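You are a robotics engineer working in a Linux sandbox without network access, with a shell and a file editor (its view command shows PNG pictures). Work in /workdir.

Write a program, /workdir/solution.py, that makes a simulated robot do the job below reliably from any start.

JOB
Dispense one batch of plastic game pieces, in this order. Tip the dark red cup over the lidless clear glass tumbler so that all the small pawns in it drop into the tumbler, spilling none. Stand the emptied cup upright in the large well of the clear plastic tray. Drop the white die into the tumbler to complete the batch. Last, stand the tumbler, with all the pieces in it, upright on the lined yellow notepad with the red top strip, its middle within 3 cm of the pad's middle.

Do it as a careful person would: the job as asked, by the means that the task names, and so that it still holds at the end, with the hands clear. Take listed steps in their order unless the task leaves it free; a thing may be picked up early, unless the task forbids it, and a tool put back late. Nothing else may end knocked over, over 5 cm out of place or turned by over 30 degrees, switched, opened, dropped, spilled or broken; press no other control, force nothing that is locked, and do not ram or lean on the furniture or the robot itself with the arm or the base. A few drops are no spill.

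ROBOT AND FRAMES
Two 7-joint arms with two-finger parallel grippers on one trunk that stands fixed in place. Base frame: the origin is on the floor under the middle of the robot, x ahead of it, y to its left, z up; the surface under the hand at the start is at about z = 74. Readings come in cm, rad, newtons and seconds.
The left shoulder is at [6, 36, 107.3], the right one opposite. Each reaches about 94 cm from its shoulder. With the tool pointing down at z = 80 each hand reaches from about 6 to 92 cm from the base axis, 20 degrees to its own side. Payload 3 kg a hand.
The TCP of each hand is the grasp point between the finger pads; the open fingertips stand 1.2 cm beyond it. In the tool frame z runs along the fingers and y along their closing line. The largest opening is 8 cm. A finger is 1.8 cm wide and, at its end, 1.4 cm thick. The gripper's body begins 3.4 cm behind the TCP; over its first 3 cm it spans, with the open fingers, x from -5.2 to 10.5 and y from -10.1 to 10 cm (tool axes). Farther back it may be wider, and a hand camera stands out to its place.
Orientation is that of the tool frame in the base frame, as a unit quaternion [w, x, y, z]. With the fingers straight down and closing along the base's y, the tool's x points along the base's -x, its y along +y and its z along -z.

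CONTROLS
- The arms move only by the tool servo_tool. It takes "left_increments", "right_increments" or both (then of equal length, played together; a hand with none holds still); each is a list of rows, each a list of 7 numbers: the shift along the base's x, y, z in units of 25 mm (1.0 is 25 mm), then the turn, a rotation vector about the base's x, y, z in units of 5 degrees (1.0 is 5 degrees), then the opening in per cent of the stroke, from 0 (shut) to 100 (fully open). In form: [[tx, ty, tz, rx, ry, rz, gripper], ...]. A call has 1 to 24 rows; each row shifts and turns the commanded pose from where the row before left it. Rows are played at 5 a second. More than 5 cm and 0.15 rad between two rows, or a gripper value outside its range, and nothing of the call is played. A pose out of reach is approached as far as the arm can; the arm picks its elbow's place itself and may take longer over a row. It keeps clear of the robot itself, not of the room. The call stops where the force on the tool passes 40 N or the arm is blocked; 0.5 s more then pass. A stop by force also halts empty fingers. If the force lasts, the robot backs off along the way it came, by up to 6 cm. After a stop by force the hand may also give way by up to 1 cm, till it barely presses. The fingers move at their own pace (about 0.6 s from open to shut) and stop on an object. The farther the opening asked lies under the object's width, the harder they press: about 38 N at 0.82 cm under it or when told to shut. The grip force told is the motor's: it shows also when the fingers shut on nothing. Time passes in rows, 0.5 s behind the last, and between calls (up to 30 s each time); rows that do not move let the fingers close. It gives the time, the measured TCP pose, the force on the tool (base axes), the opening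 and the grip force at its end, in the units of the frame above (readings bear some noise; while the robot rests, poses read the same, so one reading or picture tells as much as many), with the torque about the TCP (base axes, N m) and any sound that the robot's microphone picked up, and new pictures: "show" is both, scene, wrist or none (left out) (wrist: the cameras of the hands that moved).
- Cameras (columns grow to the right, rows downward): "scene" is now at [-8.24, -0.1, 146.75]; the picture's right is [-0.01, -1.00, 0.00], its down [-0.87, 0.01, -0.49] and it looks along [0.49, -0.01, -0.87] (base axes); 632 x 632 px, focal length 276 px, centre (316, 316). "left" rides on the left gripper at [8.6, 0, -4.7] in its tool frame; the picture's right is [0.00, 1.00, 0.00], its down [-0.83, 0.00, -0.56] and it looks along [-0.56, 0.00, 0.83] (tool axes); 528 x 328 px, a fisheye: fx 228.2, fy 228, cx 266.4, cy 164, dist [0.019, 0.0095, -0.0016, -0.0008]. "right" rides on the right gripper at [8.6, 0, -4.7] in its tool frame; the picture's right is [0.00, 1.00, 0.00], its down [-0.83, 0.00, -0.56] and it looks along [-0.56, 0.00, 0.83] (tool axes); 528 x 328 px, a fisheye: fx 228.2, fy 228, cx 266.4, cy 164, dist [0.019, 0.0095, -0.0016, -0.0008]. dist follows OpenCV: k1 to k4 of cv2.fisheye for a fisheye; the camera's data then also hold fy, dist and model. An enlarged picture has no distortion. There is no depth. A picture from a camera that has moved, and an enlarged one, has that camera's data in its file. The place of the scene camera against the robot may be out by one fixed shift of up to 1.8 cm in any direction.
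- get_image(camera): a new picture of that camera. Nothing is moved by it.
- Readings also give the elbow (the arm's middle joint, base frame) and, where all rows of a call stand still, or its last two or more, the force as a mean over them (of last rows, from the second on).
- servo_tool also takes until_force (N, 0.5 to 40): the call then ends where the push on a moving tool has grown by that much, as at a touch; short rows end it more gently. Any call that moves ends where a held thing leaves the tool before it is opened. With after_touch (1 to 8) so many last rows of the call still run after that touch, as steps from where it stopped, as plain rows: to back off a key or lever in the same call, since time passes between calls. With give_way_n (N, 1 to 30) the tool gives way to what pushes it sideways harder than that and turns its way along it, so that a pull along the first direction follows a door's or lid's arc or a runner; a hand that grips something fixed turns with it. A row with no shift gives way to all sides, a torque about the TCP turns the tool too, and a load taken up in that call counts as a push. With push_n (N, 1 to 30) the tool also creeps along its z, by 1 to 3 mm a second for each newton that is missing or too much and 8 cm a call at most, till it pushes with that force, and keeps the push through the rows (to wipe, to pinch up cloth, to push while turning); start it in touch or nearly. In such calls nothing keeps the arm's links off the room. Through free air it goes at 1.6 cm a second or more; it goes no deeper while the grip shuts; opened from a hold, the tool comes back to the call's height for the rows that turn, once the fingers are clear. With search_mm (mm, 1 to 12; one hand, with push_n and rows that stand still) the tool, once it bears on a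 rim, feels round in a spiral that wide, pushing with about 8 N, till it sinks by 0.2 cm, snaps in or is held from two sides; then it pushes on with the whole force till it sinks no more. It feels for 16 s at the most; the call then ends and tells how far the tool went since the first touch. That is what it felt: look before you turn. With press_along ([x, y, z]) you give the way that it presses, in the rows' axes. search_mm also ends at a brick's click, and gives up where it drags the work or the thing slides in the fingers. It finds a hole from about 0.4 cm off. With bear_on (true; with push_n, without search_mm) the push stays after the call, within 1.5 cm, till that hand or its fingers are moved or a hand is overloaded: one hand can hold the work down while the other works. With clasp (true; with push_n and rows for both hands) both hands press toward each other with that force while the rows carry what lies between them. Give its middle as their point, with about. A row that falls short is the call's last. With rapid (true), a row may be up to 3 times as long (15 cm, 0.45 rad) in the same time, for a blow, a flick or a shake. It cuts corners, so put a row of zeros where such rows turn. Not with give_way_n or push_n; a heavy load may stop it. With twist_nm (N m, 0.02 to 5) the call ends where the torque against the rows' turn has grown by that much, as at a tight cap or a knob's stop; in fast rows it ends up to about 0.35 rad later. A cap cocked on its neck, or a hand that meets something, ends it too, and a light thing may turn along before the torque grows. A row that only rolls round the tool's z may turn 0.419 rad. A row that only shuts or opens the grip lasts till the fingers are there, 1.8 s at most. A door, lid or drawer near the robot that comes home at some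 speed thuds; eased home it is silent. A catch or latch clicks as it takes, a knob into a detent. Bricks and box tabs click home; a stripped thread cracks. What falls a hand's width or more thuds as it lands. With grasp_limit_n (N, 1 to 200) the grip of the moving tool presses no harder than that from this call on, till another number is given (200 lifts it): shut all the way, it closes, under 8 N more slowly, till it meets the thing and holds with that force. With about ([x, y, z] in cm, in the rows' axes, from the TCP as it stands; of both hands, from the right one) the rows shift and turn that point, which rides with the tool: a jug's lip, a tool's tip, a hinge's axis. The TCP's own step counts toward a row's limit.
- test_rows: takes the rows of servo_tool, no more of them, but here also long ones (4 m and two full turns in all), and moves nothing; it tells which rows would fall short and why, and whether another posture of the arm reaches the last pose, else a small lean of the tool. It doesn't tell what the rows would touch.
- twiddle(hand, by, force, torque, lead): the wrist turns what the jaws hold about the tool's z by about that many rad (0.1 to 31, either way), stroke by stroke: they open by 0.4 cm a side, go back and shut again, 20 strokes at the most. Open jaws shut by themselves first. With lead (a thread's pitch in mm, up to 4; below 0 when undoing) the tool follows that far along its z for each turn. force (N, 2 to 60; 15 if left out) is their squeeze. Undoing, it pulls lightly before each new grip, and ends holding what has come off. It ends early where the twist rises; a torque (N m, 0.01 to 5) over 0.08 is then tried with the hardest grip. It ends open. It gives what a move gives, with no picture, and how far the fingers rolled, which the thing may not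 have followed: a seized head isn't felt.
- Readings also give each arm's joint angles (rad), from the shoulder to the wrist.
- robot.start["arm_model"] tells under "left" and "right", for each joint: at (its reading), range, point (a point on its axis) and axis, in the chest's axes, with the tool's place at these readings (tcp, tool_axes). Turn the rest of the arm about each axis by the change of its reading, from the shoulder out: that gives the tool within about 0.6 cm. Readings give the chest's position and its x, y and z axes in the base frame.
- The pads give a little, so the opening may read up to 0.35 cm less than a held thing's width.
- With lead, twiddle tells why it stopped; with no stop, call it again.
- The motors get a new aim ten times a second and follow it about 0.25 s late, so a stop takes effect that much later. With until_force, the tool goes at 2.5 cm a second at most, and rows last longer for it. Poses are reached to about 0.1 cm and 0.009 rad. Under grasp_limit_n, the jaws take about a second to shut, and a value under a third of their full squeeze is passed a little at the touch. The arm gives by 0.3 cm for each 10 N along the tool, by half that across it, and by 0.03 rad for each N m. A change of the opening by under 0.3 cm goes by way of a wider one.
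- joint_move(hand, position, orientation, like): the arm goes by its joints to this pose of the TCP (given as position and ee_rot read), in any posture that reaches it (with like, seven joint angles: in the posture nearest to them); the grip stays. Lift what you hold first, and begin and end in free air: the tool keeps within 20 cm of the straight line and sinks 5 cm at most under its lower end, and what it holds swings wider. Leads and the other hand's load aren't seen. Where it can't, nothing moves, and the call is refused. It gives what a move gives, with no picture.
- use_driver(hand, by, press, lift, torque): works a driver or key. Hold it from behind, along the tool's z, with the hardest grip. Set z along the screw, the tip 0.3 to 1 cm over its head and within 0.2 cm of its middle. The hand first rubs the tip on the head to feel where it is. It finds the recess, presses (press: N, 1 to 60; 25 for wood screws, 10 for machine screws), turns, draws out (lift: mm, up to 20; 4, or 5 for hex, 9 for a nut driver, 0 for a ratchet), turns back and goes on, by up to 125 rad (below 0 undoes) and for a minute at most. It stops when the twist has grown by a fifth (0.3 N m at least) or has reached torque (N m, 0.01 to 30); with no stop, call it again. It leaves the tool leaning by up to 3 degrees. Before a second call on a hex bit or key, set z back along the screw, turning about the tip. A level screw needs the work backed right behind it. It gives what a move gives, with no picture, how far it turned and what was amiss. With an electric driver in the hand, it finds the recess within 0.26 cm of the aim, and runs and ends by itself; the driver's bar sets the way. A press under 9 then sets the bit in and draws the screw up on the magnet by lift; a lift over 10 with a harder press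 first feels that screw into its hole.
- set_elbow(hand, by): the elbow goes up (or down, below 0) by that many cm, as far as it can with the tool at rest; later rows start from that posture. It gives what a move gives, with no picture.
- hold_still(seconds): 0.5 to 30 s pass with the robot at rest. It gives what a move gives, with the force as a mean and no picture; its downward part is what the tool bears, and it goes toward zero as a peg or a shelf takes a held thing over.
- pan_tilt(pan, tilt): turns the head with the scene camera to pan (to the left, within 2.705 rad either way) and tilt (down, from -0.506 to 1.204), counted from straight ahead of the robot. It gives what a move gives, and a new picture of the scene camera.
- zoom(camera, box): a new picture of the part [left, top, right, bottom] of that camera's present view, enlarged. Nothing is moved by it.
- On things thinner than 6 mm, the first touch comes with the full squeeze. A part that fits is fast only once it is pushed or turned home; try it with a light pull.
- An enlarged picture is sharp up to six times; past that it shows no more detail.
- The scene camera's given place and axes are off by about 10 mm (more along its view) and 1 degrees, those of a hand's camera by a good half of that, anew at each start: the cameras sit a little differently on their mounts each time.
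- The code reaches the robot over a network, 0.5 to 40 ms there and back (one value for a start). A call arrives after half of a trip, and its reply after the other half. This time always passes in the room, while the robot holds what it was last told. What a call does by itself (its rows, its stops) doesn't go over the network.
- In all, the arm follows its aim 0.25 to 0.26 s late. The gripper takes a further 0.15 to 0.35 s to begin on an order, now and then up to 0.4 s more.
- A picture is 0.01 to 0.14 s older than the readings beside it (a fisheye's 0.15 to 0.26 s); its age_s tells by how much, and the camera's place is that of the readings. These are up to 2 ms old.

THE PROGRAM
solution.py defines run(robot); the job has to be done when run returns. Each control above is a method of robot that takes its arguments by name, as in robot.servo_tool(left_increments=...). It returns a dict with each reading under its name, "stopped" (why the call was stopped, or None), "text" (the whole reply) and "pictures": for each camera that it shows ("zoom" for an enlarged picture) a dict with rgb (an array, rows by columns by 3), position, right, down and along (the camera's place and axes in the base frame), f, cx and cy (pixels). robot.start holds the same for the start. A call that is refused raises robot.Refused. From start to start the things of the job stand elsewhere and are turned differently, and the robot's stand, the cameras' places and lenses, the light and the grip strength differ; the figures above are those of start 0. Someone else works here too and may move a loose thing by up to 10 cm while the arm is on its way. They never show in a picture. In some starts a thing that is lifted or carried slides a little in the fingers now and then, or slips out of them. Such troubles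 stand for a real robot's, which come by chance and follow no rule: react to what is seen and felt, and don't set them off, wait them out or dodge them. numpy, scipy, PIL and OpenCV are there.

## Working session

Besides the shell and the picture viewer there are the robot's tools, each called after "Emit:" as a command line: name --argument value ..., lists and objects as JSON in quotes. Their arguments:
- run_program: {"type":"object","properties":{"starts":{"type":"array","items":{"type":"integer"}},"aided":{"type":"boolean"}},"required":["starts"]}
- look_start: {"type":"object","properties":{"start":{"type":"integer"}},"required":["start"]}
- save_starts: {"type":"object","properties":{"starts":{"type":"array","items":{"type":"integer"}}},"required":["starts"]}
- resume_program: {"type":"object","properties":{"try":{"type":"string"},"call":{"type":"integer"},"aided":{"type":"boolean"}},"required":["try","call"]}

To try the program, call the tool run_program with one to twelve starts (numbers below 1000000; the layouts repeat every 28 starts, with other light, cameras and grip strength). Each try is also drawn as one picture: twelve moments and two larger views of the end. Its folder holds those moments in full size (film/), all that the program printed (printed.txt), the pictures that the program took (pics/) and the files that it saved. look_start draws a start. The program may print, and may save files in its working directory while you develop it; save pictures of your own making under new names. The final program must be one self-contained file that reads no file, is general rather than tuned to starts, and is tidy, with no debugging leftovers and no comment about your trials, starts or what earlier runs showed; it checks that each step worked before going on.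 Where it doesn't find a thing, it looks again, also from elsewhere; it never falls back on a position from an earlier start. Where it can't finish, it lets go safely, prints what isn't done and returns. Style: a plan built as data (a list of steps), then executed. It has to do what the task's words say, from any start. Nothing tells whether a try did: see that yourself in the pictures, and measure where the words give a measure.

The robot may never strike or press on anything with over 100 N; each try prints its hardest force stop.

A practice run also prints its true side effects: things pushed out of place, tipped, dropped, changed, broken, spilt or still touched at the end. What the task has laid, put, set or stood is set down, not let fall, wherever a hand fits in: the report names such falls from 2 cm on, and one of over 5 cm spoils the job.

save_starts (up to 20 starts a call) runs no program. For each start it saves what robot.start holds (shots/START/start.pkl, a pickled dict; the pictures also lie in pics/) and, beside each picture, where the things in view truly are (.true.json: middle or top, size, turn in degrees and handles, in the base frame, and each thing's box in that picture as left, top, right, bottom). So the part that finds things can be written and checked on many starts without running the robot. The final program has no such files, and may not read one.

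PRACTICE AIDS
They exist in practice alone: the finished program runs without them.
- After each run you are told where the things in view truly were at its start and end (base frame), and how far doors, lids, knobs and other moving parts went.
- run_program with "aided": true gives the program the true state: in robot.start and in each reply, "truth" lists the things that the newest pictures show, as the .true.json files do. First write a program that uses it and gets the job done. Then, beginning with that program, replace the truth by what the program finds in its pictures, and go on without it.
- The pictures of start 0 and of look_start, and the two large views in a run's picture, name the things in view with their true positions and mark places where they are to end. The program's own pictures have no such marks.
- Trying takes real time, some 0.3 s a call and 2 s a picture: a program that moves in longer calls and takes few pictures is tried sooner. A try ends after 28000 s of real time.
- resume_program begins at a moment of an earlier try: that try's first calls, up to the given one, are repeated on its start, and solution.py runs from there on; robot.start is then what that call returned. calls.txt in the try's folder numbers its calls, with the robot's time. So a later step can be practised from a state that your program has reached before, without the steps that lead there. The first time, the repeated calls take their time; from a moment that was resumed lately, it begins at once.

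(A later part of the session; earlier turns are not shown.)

View /tmp/m.png

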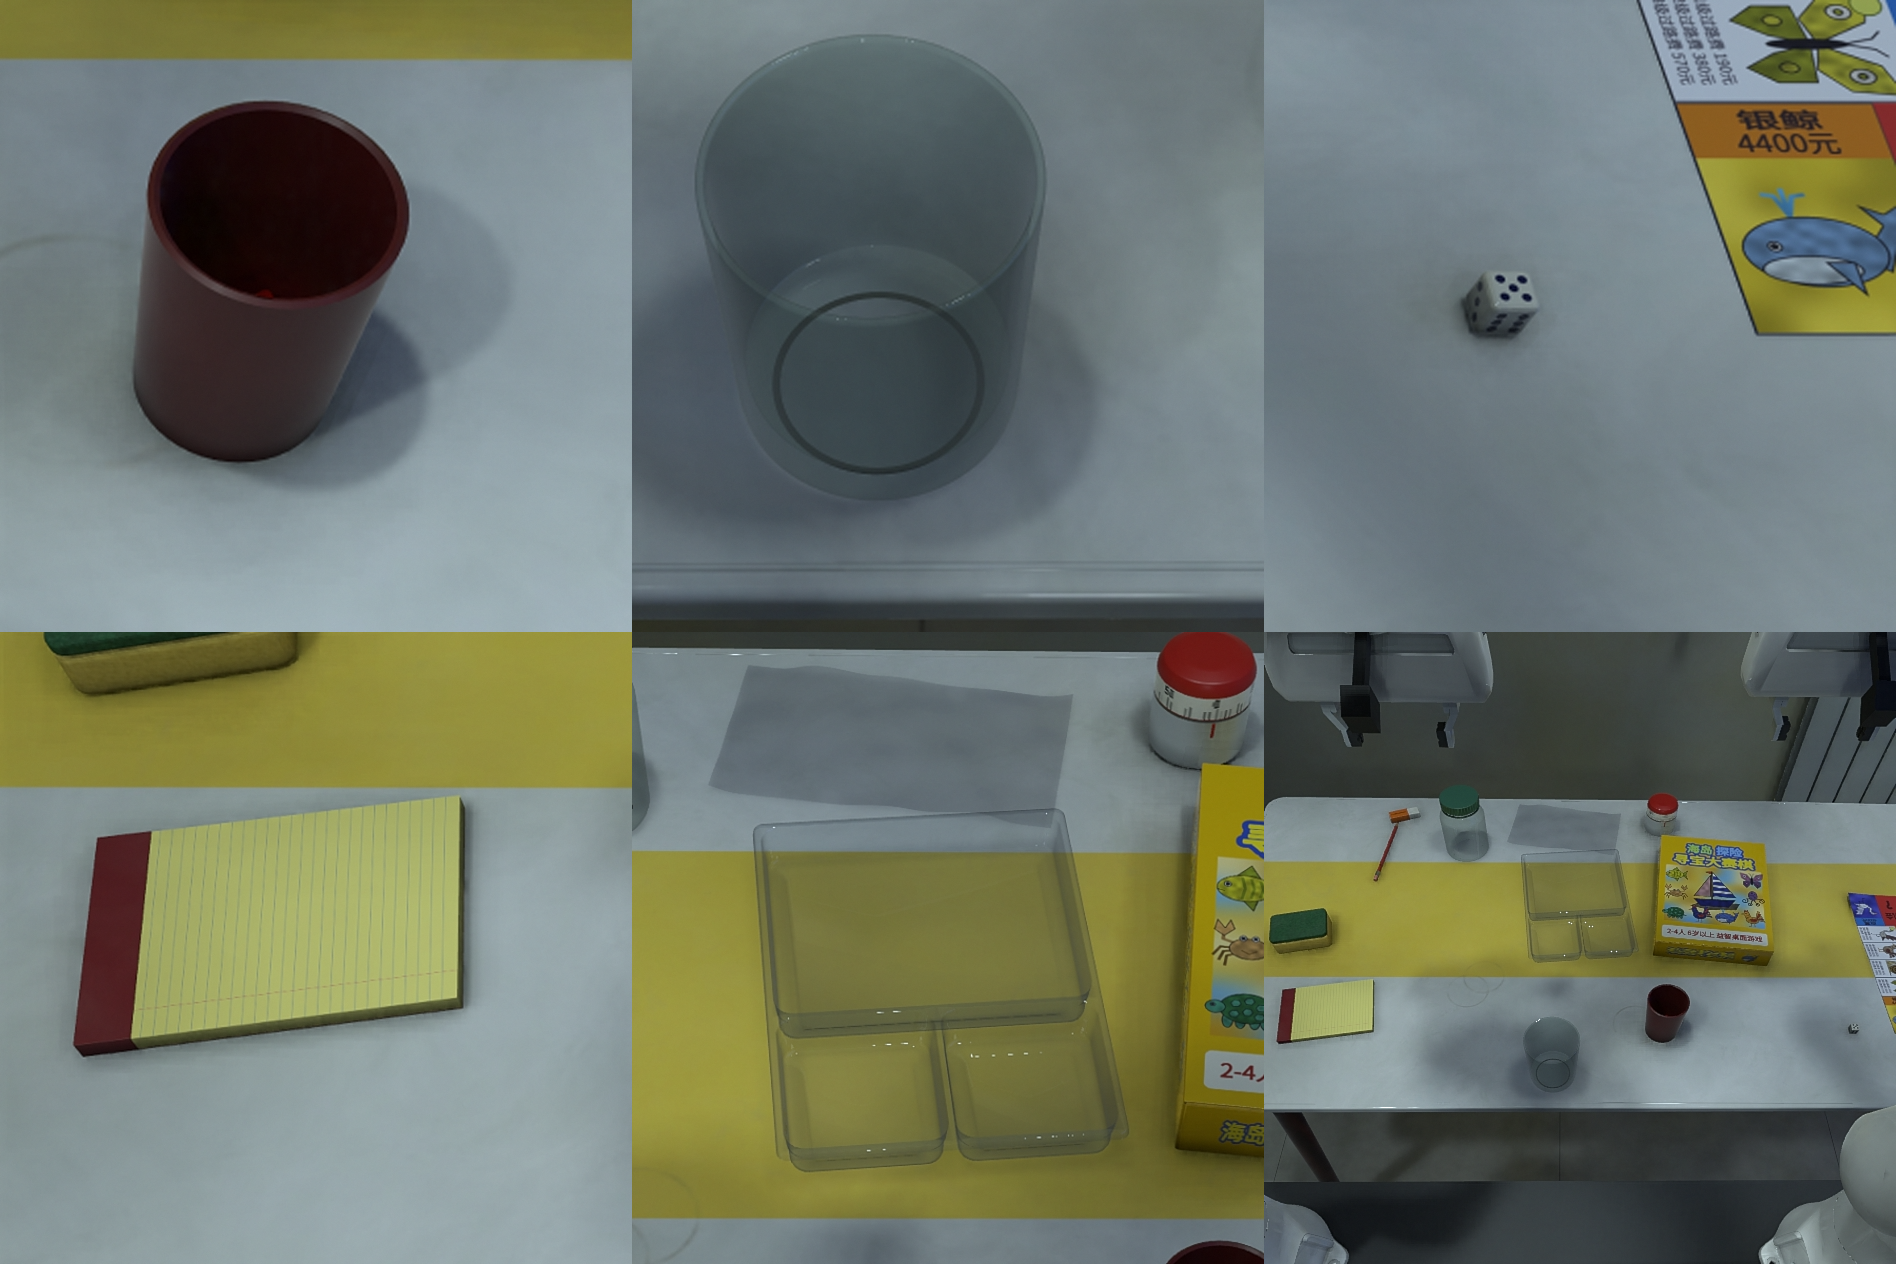

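View /tmp/m2.png

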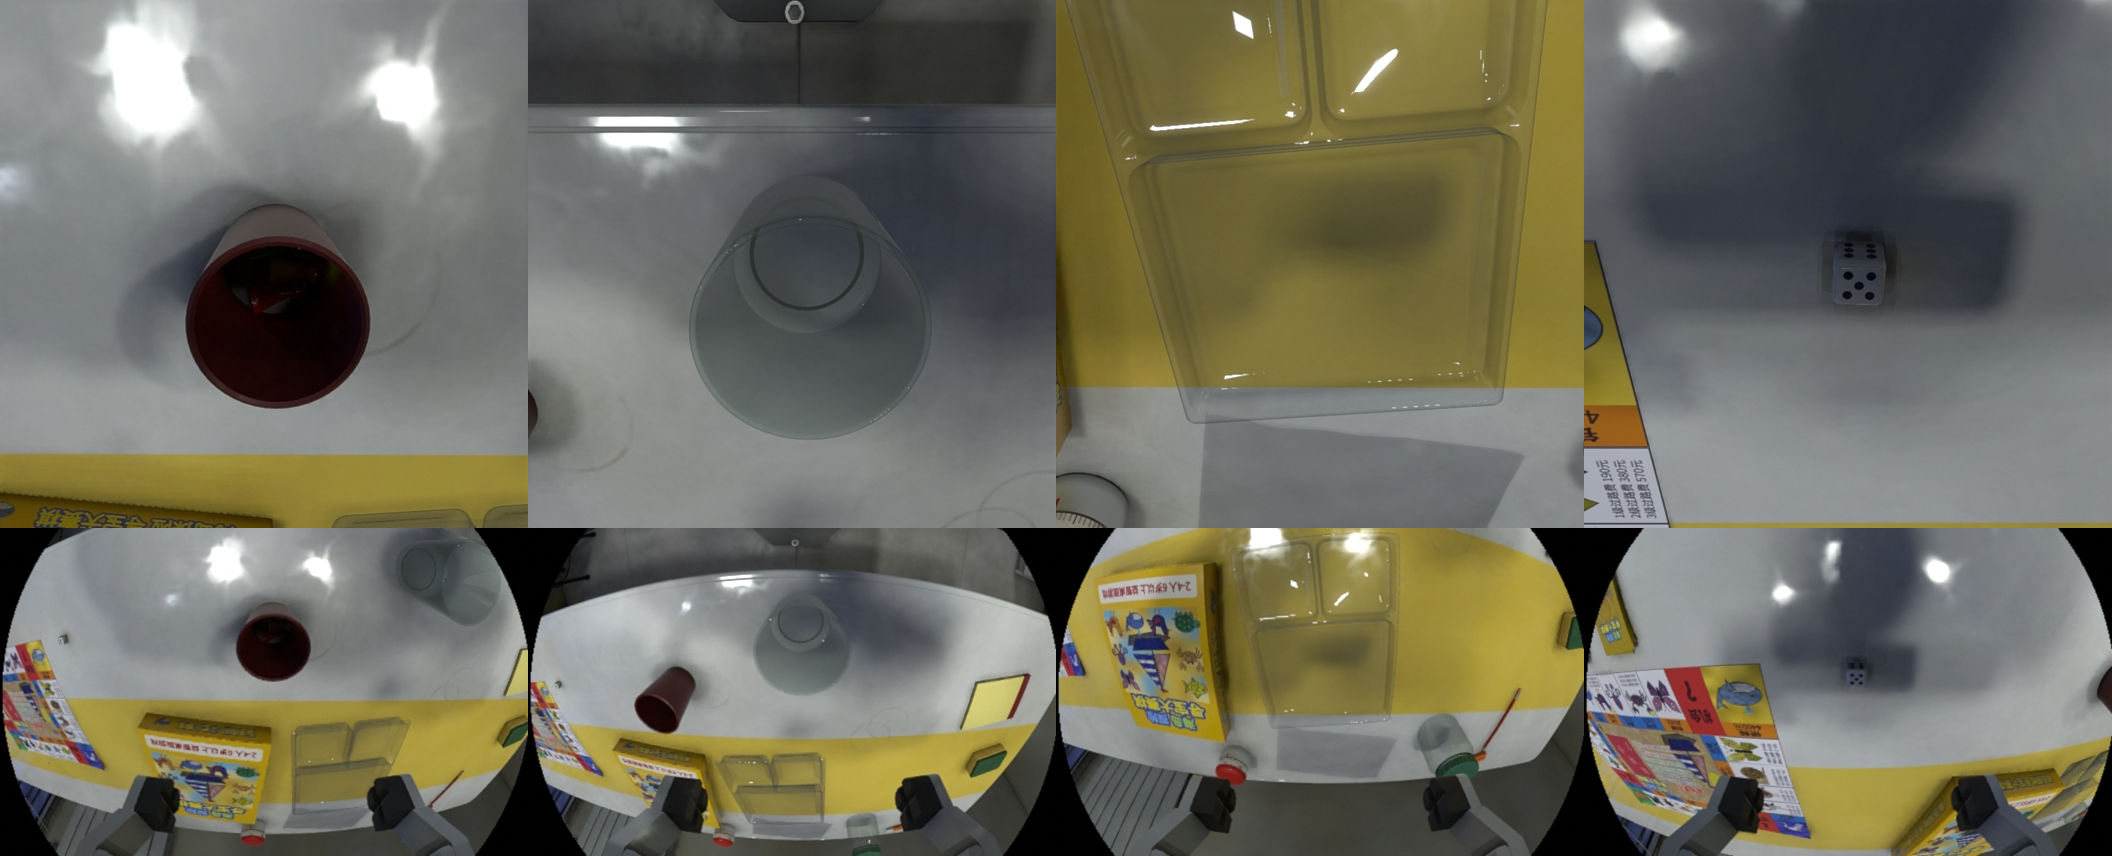

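```bash
mkdir -p /workdir/dev; cd /workdir/dev; cat > kin.py <<'E'
import numpy as np, pickle
from scipy.spatial.transform import Rotation as Rot
def rotv(v):
    a=np.linalg.norm(v)
    if a<1e-12: return np.eye(3)
    x,y,z=v/a; K=np.array([[0,-z,y],[z,0,-x],[-y,x,0]])
    return np.eye(3)+np.sin(a)*K+(1-np.cos(a))*K@K
class Arm:
    def __init__(s,m,chest):
        s.at=np.array(m['at']); s.rng=np.array(m['range']); s.pt=np.array(m['point'])+chest
        s.ax=np.array(m['axis']); s.ax/=np.linalg.norm(s.ax,axis=1)[:,None]
        s.tcp=np.array(m['tcp'])+chest; s.R=np.array(m['tool_axes']).T
    def fk(s,q):
        R=np.eye(3);t=np.zeros(3);P=[];A=[]
        for i in range(7):
            P.append(R@s.pt[i]+t);A.append(R@s.ax[i])
            Ri=rotv(s.ax[i]*(q[i]-s.at[i]))
            t=t+R@(s.pt[i]-Ri@s.pt[i]);R=R@Ri
        return R@s.tcp+t,R@s.R,np.array(P),np.array(A)
    def ik(s,p,R,q,n=60,rest=None,k=0.0):
        q=q.copy()
        for _ in range(n):
            pp,RR,P,A=s.fk(q)
            e=np.r_[(p-pp)/30,Rot.from_matrix(R@RR.T).as_rotvec()]
            J=np.vstack([np.cross(A,pp-P).T/30,A.T])
            Ji=J.T@np.linalg.inv(J@J.T+1e-3*np.eye(6))
            dq=Ji@e
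            if rest is not None: dq+=k*(np.eye(7)-Ji@J)@(rest-q)
            m=np.abs(dq).max()
            if m>0.3:dq*=0.3/m
            q=np.clip(q+dq,s.rng[:,0],s.rng[:,1])
            if np.linalg.norm(e)<1e-3 and m<1e-3:break
        return q,np.linalg.norm(e)
def tool(az,phi):
    az,phi=np.radians([az,phi])
    h=np.array([np.cos(az),np.sin(az),0]);u=np.array([0,0,1.])
    z=np.sin(phi)*h-np.cos(phi)*u;x=np.cos(phi)*h+np.sin(phi)*u
    return np.column_stack([x,np.cross(z,x),z])
d=pickle.load(open('/workdir/shots/0/start.pkl','rb'))
ARM={h:Arm(d['arm_model'][h],np.array(d['chest position'])) for h in ['left','right']}
E
cat > reach.py <<'E'
from kin import *
a=ARM['right']; rng=np.random.default_rng(0)
def best(p,R):
    out=[]
    for i in range(14):
        q0=a.at.copy(); q0[4]=rng.uniform(-2.5,2.5); q0[6]=rng.uniform(-3.4,1.9); q0[2]=rng.uniform(-1,1);q0[0]=rng.uniform(-1,1)
        q,e=a.ik(np.array(p,float),R,q0,n=40)
        if e<5e-3:
            m=np.minimum(q-a.rng[:,0],a.rng[:,1]-q).min()
            P=a.fk(q)[2]
            if P[3,2]>120: out.append((m,q,P))
    if not out: return None
    return max(out,key=lambda o:o[0])
np.set_printoptions(precision=2,suppress=True,linewidth=200)
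for name,p,phi in [('cup',(37,-17,80.3),65),('cup',(47,-7,80.3),65),('tray',(84,-8,80.6),65),('tray',(69,7,80.6),65),('pour',(49,19,87),-65),('pour',(29,2,87),-65),('pour',(37,-10,87),-65)]:
    print(name,p)
    for az in range(-180,180,30):
        b=best(p,tool(az,phi))
        if b: print('  ',az,'%.2f'%b[0],b[1],'elbow',b[2][3].round(),'wrist',b[2][4].round())
E
time python3 reach.py
```

```text
cup (37, -17, 80.3)
   -180 0.99 [ 0.68  0.66 -0.32  2.05  0.47  1.62  0.02] elbow [ 28. -22. 127.] wrist [ 52. -17.  97.]
   -150 1.05 [ 0.67  0.67 -0.13  1.98  0.07  1.63 -0.05] elbow [ 27. -21. 127.] wrist [50. -9. 97.]
   -120 1.01 [ 0.3   0.7   0.42  2.03 -0.49  1.66  0.04] elbow [ 30. -25. 127.] wrist [45. -4. 97.]
   -90 0.86 [ 0.    0.84  0.87  2.17 -1.02  1.81  0.07] elbow [ 33. -30. 124.] wrist [38. -2. 97.]
   -60 0.61 [ 0.02  0.73  0.9   2.43 -1.36  1.72 -0.07] elbow [ 31. -29. 128.] wrist [29. -4. 97.]
   -30 0.35 [ 0.84  0.35  0.12  2.68 -1.61  1.17 -0.12] elbow [ 18. -21. 134.] wrist [ 23. -10.  97.]
   0 0.16 [ 0.45  0.3   0.38  2.88 -2.3   1.22 -0.07] elbow [ 20. -26. 135.] wrist [ 22. -18.  97.]
   60 0.17 [-0.1   0.29  0.31  2.87  2.32  1.07 -0.07] elbow [ 23. -35. 135.] wrist [ 30. -30.  97.]
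   90 0.33 [-0.11  0.35  0.23  2.7   1.62  1.05  0.1 ] elbow [ 24. -36. 134.] wrist [ 36. -32.  97.]
   120 0.59 [ 1.27  0.94 -1.09  2.45  1.53  1.94  0.06] elbow [ 21. -12. 123.] wrist [ 44. -30.  97.]
   150 0.82 [ 0.82  0.66 -0.6   2.22  0.91  1.63  0.05] elbow [ 26. -21. 128.] wrist [ 50. -25.  97.]
cup (47, -7, 80.3)
   -90 0.90 [ 0.85  0.83  0.02  1.68 -0.64  1.64 -0.38] elbow [ 25. -14. 123.] wrist [44.  8. 96.]
   -60 1.03 [ 0.64  0.7   0.31  2.   -1.16  1.5  -0.37] elbow [ 26. -18. 126.] wrist [37.  5. 96.]
   -30 0.74 [ 1.06  0.53 -0.14  2.29 -1.51  1.05 -0.36] elbow [ 18. -16. 130.] wrist [32. -2. 97.]
   0 0.56 [ 0.79  0.44  0.02  2.48 -2.24  0.99 -0.2 ] elbow [ 21. -21. 132.] wrist [32. -9. 97.]
   60 0.40 [-0.3   0.57  0.7   2.47  2.46  0.74 -0.16] elbow [ 29. -38. 130.] wrist [ 41. -21.  97.]
   90 0.68 [-0.4   0.66  0.74  2.36  1.57  0.68  0.26] elbow [ 30. -40. 129.] wrist [ 45. -22.  97.]
   120 0.93 [ 0.97  0.79 -0.71  2.1   1.5   1.65  0.34] elbow [ 26. -17. 125.] wrist [ 52. -22.  97.]
   150 0.96 [0.26 0.77 0.08 1.81 0.71 1.5  0.45] elbow [ 33. -28. 124.] wrist [ 58. -18.  96.]
tray (84, -8, 80.6)
tray (69, 7, 80.6)
   0 0.82 [ 0.8   0.91 -0.16  1.55 -1.98  0.61 -0.62] elbow [ 28. -15. 120.] wrist [53.  2. 96.]
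   60 0.66 [0.35 0.92 0.26 1.55 2.2  0.47 0.44] elbow [ 33. -24. 120.] wrist [58. -4. 97.]
pour (49, 19, 87)
   -150 0.34 [-1.41 -0.89  2.27  1.78 -2.52  0.24 -2.94] elbow [  8.  -8. 123.] wrist [ 35.  13. 104.]
   -120 0.02 [ 0.97  0.6  -0.07  1.89  2.84  0.5  -2.9 ] elbow [ 20. -16. 129.] wrist [ 40.   7. 103.]
   -90 1.00 [ 0.28  0.73  0.61  1.86  1.81  0.48 -2.62] elbow [ 30. -24. 126.] wrist [ 45.   3. 103.]
   -60 0.97 [ 0.7   0.76 -0.02  1.66  1.4   1.15 -2.34] elbow [ 27. -18. 125.] wrist [ 52.   2. 101.]
pour (29, 2, 87)
   -180 0.12 [ 1.27  0.21  0.08  2.58 -1.62  1.1  -3.53] elbow [ 10. -22. 136.] wrist [ 14.  -1. 103.]
   -150 0.38 [-0.54 -0.55  1.85  2.66 -2.35  0.54 -2.96] elbow [ -6. -20. 133.] wrist [ 15.  -4. 104.]
   -90 0.33 [-0.22  0.23  1.01  2.71  2.25  0.78 -3.02] elbow [ 19. -32. 137.] wrist [ 28. -13. 104.]
   -60 0.47 [ 0.75  0.22 -0.06  2.56  1.57  1.12 -2.75] elbow [ 17. -26. 136.] wrist [ 34. -13. 103.]
   -30 0.76 [ 1.31  0.48 -0.66  2.28  1.21  1.56 -2.79] elbow [ 16. -18. 132.] wrist [ 41.  -8. 103.]
   0 1.01 [ 0.32  0.58  0.44  2.03  0.49  1.49 -2.62] elbow [ 27. -25. 130.] wrist [ 45.  -2. 103.]
   30 0.93 [ 0.47  0.72  0.45  1.77  0.13  1.76 -2.72] elbow [ 28. -21. 126.] wrist [ 44.   7. 103.]
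   60 0.63 [ 0.77  0.74  0.31  1.66 -0.14  1.91 -3.02] elbow [ 24. -15. 125.] wrist [ 37.  15. 104.]
   90 0.65 [ 0.44  0.95  0.91  1.72 -0.75  2.08 -3.  ] elbow [ 29. -18. 122.] wrist [ 30.  17. 104.]
   120 0.37 [ 0.53  0.78  0.89  1.98 -1.03  1.94 -3.28] elbow [ 25. -17. 126.] wrist [ 20.  14. 104.]
   150 0.19 [ 0.48  0.6   0.94  2.3  -1.35  1.71 -3.46] elbow [ 22. -20. 131.] wrist [ 14.   7. 103.]
pour (37, -10, 87)
   -180 0.22 [ 0.45  0.08  0.53  2.81 -2.04  1.03 -3.42] elbow [ 13. -28. 138.] wrist [ 22. -12. 103.]
   -150 0.01 [-0.13 -0.    0.9   2.9  -2.85  0.9  -3.22] elbow [ 12. -30. 139.] wrist [ 24. -18. 104.]
   -120 0.16 [-0.66  0.04  1.19  2.87  2.56  0.9  -3.02] elbow [ 14. -33. 139.] wrist [ 29. -23. 104.]
   -90 0.30 [-0.63  0.2   0.98  2.74  1.74  0.9  -2.86] elbow [ 19. -37. 137.] wrist [ 35. -25. 103.]
   -60 0.52 [ 0.44  0.25 -0.14  2.52  1.22  1.27 -2.77] elbow [ 21. -30. 136.] wrist [ 42. -25. 103.]
   -30 0.80 [ 0.66  0.43 -0.32  2.23  0.86  1.56 -2.83] elbow [ 24. -26. 133.] wrist [ 49. -20. 103.]
   0 0.95 [ 0.    0.6   0.49  2.02  0.25  1.61 -2.7 ] elbow [ 30. -32. 129.] wrist [ 52. -14. 103.]
   30 0.78 [ 0.21  0.67  0.47  1.86 -0.07  1.8  -2.87] elbow [ 30. -27. 127.] wrist [ 51.  -4. 103.]
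   60 0.80 [-0.02  0.92  0.95  1.84 -0.61  2.01 -2.84] elbow [ 34. -30. 123.] wrist [ 47.   2. 103.]
   90 0.49 [ 0.15  0.75  0.88  2.02 -0.86  1.92 -3.16] elbow [ 30. -26. 127.] wrist [ 37.   5. 104.]
   120 0.29 [ 0.15  0.6   0.95  2.3  -1.17  1.75 -3.36] elbow [ 26. -26. 131.] wrist [ 28.   2. 104.]
   150 0.15 [ 0.76  0.21  0.32  2.6  -1.41  1.23 -3.5 ] elbow [ 14. -24. 137.] wrist [ 22.  -5. 103.]
real	0m11.572s
user	0m11.390s
sys	0m0.116s
```

```bash
cd /workdir; cat > solution.py <<'E'
import numpy as np, pickle
from scipy.spatial.transform import Rotation as Rot
def proj(p,X):
    d=np.asarray(X,float)-p['position']
    x,y,z=d@p['right'],d@p['down'],d@p['along']
    return np.array([p['cx']+p['f']*x/z,p['cy']+p['f']*y/z])
def tool(az,phi):
    az,phi=np.radians([az,phi])
    h=np.array([np.cos(az),np.sin(az),0]);u=np.array([0,0,1.])
    z=np.sin(phi)*h-np.cos(phi)*u;x=np.cos(phi)*h+np.sin(phi)*u
    return np.column_stack([x,np.cross(z,x),z])
def q2R(q): return Rot.from_quat(np.roll(q,-1)).as_matrix()
def run(robot):
    s=robot.start
    st={'p':np.array(s['right_position']),'R':q2R(s['right_ee_rot'])}
    def go(p,R,g=100):
        p=np.array(p,float)
        d=p-st['p']; w=Rot.from_matrix(R@st['R'].T).as_rotvec()
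        k=int(np.ceil(max(np.linalg.norm(d)/3,np.linalg.norm(w)/0.12,1)))
        rows=[list(d/k/2.5)+list(np.degrees(w)/k/5)+[g] for _ in range(k)]
        while rows:
            r=robot.servo_tool(right_increments=rows[:24]); rows=rows[24:]
        print('target',p,'got',r['right_position'],r['stopped'],r['right_joint angles'],r['time_s'])
        r=robot.servo_tool(right_increments=[[0]*6+[g]]*3)
        print('   then',r['right_position'],np.degrees(Rot.from_matrix(q2R(r['right_ee_rot'])@R.T).as_rotvec()).round(2),r['right_joint angles'],r['time_s'],r['right_width'])
        st['p']=p;st['R']=R
        return r
    log=[]
    robot.servo_tool(left_increments=[[0,1,0,0,0,0,100]]*10)
    p=robot.pan_tilt(pan=0,tilt=0.75)['pictures']['scene']
    def shot(r,h=70):
        u=proj(p,np.array(r['right_position'])-q2R(r['right_ee_rot'])[:,2]*7)
        z=robot.zoom(camera='scene',box=[int(u[0]-h),int(u[1]-h),int(u[0]+h),int(u[1]+h)])
        log.append((z['pictures']['zoom'],r['right_position'],r['right_ee_rot'],r['right_width']))
    P=np.array([42,0,105.])
    cam=np.array(p['position'])
    v=(P-cam)/np.linalg.norm(P-cam)
    # view along tool x, then along tool y
    go(P,tool(180,0))
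    x=-v; y=np.array([0,1.,0]); y-=x*(x@y); y/=np.linalg.norm(y)
    R=np.column_stack([x,y,np.cross(x,y)])
    r=go(P,R); shot(r)
    r=go(P,R,30); shot(r)
    R2=R@Rot.from_rotvec([0,0,np.pi/2]).as_matrix()
    R2=R@Rot.from_rotvec([0,0,-np.pi/2]).as_matrix()
    r=go(P,R2); shot(r)
    go(P,tool(-90,0))
    go(P,tool(180,0))
    go(P,tool(150,30))
    r=go(P,tool(120,65)); shot(r,90)
    r=go(P,tool(90,65)); shot(r,90)
    r=go([42,-17,100],tool(90,65))
    r=go([42,-17,100],tool(90,0))
    r=go([42,-17,100],tool(180,0))
    r=go([42,-17,100],tool(180,-60))
    pickle.dump(log,open('log.pkl','wb'))
E
```

```text
(no output)
```

Emit:
run_program --starts '[0]' --aided true

```text
start 0: the program ran to its end; ended at 48 s after 33 calls; force stops 0; side effects: none; picture: runs/004_start0/film.png
truly, at the start (base frame, cm): dice cup middle [42.0, -17.0, 77.8], turned -90.0 degrees; tumbler middle [33.8, 0.5, 78.6], turned 138.0 degrees; green pawn middle [40.9, -16.7, 74.9], turned -18.0 degrees; yellow pawn middle [42.1, -16.0, 74.9], turned -95.0 degrees; red pawn middle [43.1, -16.8, 74.9], turned 1.0 degrees; large tray well top [74.0, -3.1, 74.3], turned -85.0 degrees; die middle [41.7, -48.1, 74.6], turned -2.0 degrees; notepad middle [45.5, 37.5, 74.4], turned 9.0 degrees; game box lid middle [69.9, -28.4, 77.7], turned to -0.0 degrees (shut 0.0, open 150.0); game box middle [70.5, -28.5, 75.8], turned -97.0 degrees
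truly, at the end (base frame, cm): dice cup middle [42.0, -17.0, 77.8], turned -90.0 degrees; tumbler middle [33.8, 0.5, 78.6], turned 138.0 degrees; red pawn middle [43.1, -16.8, 74.9], turned 1.0 degrees; large tray well top [74.0, -3.1, 74.3], turned -85.0 degrees; die middle [41.7, -48.1, 74.6], turned -2.0 degrees; notepad middle [45.5, 37.5, 74.4], turned 9.0 degrees; game box lid middle [69.9, -28.4, 77.7], turned to -0.0 degrees (shut 0.0, open 150.0); clear game tray middle [69.0, -3.5, 75.3], turned -85.0 degrees; game box middle [70.5, -28.5, 75.8], turned -97.0 degrees; sponge middle [62.0, 45.0, 75.6]
truly, parts that move: game box lid turns from 0 (shut) to 150 (open) degrees: -0 at the start, -0 to -0 on the way, -0 at the end
0.01] [0.248, 0.302, 0.412, 1.768, 0.33, 1.705, 0.621] 10.6 8.0
target [ 42.   0. 105.] got [41.95, 0.05, 105.1] None [0.248, 0.302, 0.412, 1.768, 0.33, 1.705, 0.621] 12.0
   then [41.95, 0.05, 105.09] [0.01 0.01 0.01] [0.248, 0.302, 0.412, 1.768, 0.33, 1.705, 0.62] 13.1 2.43
target [ 42.   0. 105.] got [41.99, -0.07, 105.06] None [0.096, 0.325, 0.581, 1.773, 0.29, 1.693, -0.922] 16.4
   then [41.99, -0.02, 105.06] [ 0.09  0.08 -0.02] [0.096, 0.325, 0.581, 1.773, 0.291, 1.693, -0.916] 17.5 8.0
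target [ 42.   0. 105.] got [41.96, 0.02, 105.06] None [0.15, -0.113, 0.621, 2.232, 0.08, 1.005, -0.85] 19.5
   then [41.95, 0.03, 105.06] [-0.    0.16  0.32] [0.15, -0.112, 0.621, 2.231, 0.082, 1.007, -0.85] 20.6 8.0
target [ 42.   0. 105.] got [41.94, 0.06, 105.05] None [0.068, -0.12, 0.703, 2.232, 0.087, 1.004, 0.721] 23.9
   then [41.94, 0.07, 105.05] [-0.11 -0.23  0.34] [0.068, -0.12, 0.703, 2.232, 0.089, 1.004, 0.717] 25.0 8.0
target [ 42.   0. 105.] got [41.97, -0.03, 105.09] None [0.009, 0.035, 0.62, 2.093, 0.476, 1.286, 0.953] 26.9
   then [41.97, -0.02, 105.08] [-0.02  0.23  0.15] [0.009, 0.037, 0.62, 2.093, 0.476, 1.288, 0.953] 28.0 8.0
target [ 42.   0. 105.] got [42.02, -0.03, 105.02] None [-0.084, 0.017, 0.534, 2.297, 1.189, 1.328, 0.866] 29.9
   then [42.03, -0.03, 105.0] [-0.08  0.15 -0.07] [-0.084, 0.017, 0.534, 2.295, 1.187, 1.328, 0.866] 31.0 8.0
target [ 42.   0. 105.] got [41.99, -0.05, 105.01] None [-0.073, -0.246, 0.632, 2.552, 1.712, 0.991, 0.911] 32.6
   then [41.97, -0.03, 105.01] [ 0.15  0.11 -0.02] [-0.073, -0.246, 0.632, 2.552, 1.709, 0.991, 0.911] 33.7 8.0
target [ 42. -17. 100.] got [41.91, -16.8, 100.03] None [-0.253, -0.265, 0.347, 2.728, 1.414, 1.253, 0.71] 35.4
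   then [41.94, -16.76, 100.05] [ 0.29  0.11 -0.02] [-0.251, -0.265, 0.347, 2.728, 1.415, 1.253, 0.714] 36.5 8.0
target [ 42. -17. 100.] got [41.96, -16.98, 100.11] None [-0.445, -0.538, 0.925, 2.595, 0.524, 0.956, 1.663] 39.0
   then [41.89, -16.99, 100.07] [ 0.16 -0.16 -0.16] [-0.442, -0.539, 0.923, 2.599, 0.527, 0.955, 1.66] 40.1 8.0
target [ 42. -17. 100.] got [41.99, -16.96, 100.11] None [-0.134, -0.401, 0.623, 2.609, 0.3, 0.887, 0.255] 43.4
   then [41.99, -16.96, 100.12] [ 0.    0.   -0.11] [-0.136, -0.401, 0.625, 2.609, 0.3, 0.887, 0.258] 44.5 8.0
target [ 42. -17. 100.] got [41.97, -17.02, 100.14] None [-0.518, -0.583, 1.504, 3.03, 0.742, -0.504, 0.372] 46.9
   then [41.98, -17.0, 100.11] [-0.2   0.1  -0.11] [-0.517, -0.581, 1.501, 3.03, 0.74, -0.501, 0.37] 48.0 8.0
```

```bash
cd /workdir; head -8 runs/004_start0/printed.txt; python3 - <<'E'
from PIL import Image
import pickle,numpy as np,cv2
from scipy.spatial.transform import Rotation as Rot
log=pickle.load(open('runs/004_start0/log.pkl','rb'))
W=Image.new('RGB',(632*3,632*2))
for i,(z,p,q,w) in enumerate(log):
    im=np.clip((z['rgb']/255.)**0.65*255,0,255).astype(np.uint8).copy()
    R=Rot.from_quat(np.roll(q,-1)).as_matrix()
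    def pr(X):
        d=np.array(p)+R@np.array(X,float)-z['position']
        return (int(z['cx']+z['f']*(d@z['right'])/(d@z['along'])),int(z['cy']+z['f']*(d@z['down'])/(d@z['along'])))
    if i<3:
      for a in range(-12,13,2):
        for zz in range(-22,3,2):
            X=[0,a,zz] if i<2 else [a,0,zz]
            cv2.circle(im,pr(X),3 if a==0 and zz==0 else 1,(255,0,0) if a==0 or zz==0 else (0,255,0),-1)
    W.paste(Image.fromarray(im),((i%3)*632,(i//3)*632))
W.save('/tmp/m.png')
E
```

```text
target [ 42.   0. 105.] got [41.84, 0.1, 105.04] None [0.311, -0.103, 0.469, 2.232, 0.052, 1.004, 0.75] 6.5
   then [41.86, 0.06, 105.07] [0. 0. 0.] [0.309, -0.105, 0.468, 2.234, 0.056, 1.002, 0.745] 7.6 8.0
target [ 42.   0. 105.] got [41.93, 0.04, 105.14] None [0.248, 0.3, 0.412, 1.768, 0.33, 1.707, 0.62] 9.5
   then [41.95, 0.05, 105.09] [0.01 0.01 0.01] [0.248, 0.302, 0.412, 1.768, 0.33, 1.705, 0.621] 10.6 8.0
target [ 42.   0. 105.] got [41.95, 0.05, 105.1] None [0.248, 0.302, 0.412, 1.768, 0.33, 1.705, 0.621] 12.0
   then [41.95, 0.05, 105.09] [0.01 0.01 0.01] [0.248, 0.302, 0.412, 1.768, 0.33, 1.705, 0.62] 13.1 2.43
target [ 42.   0. 105.] got [41.99, -0.07, 105.06] None [0.096, 0.325, 0.581, 1.773, 0.29, 1.693, -0.922] 16.4
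   then [41.99, -0.02, 105.06] [ 0.09  0.08 -0.02] [0.096, 0.325, 0.581, 1.773, 0.291, 1.693, -0.916] 17.5 8.0
```

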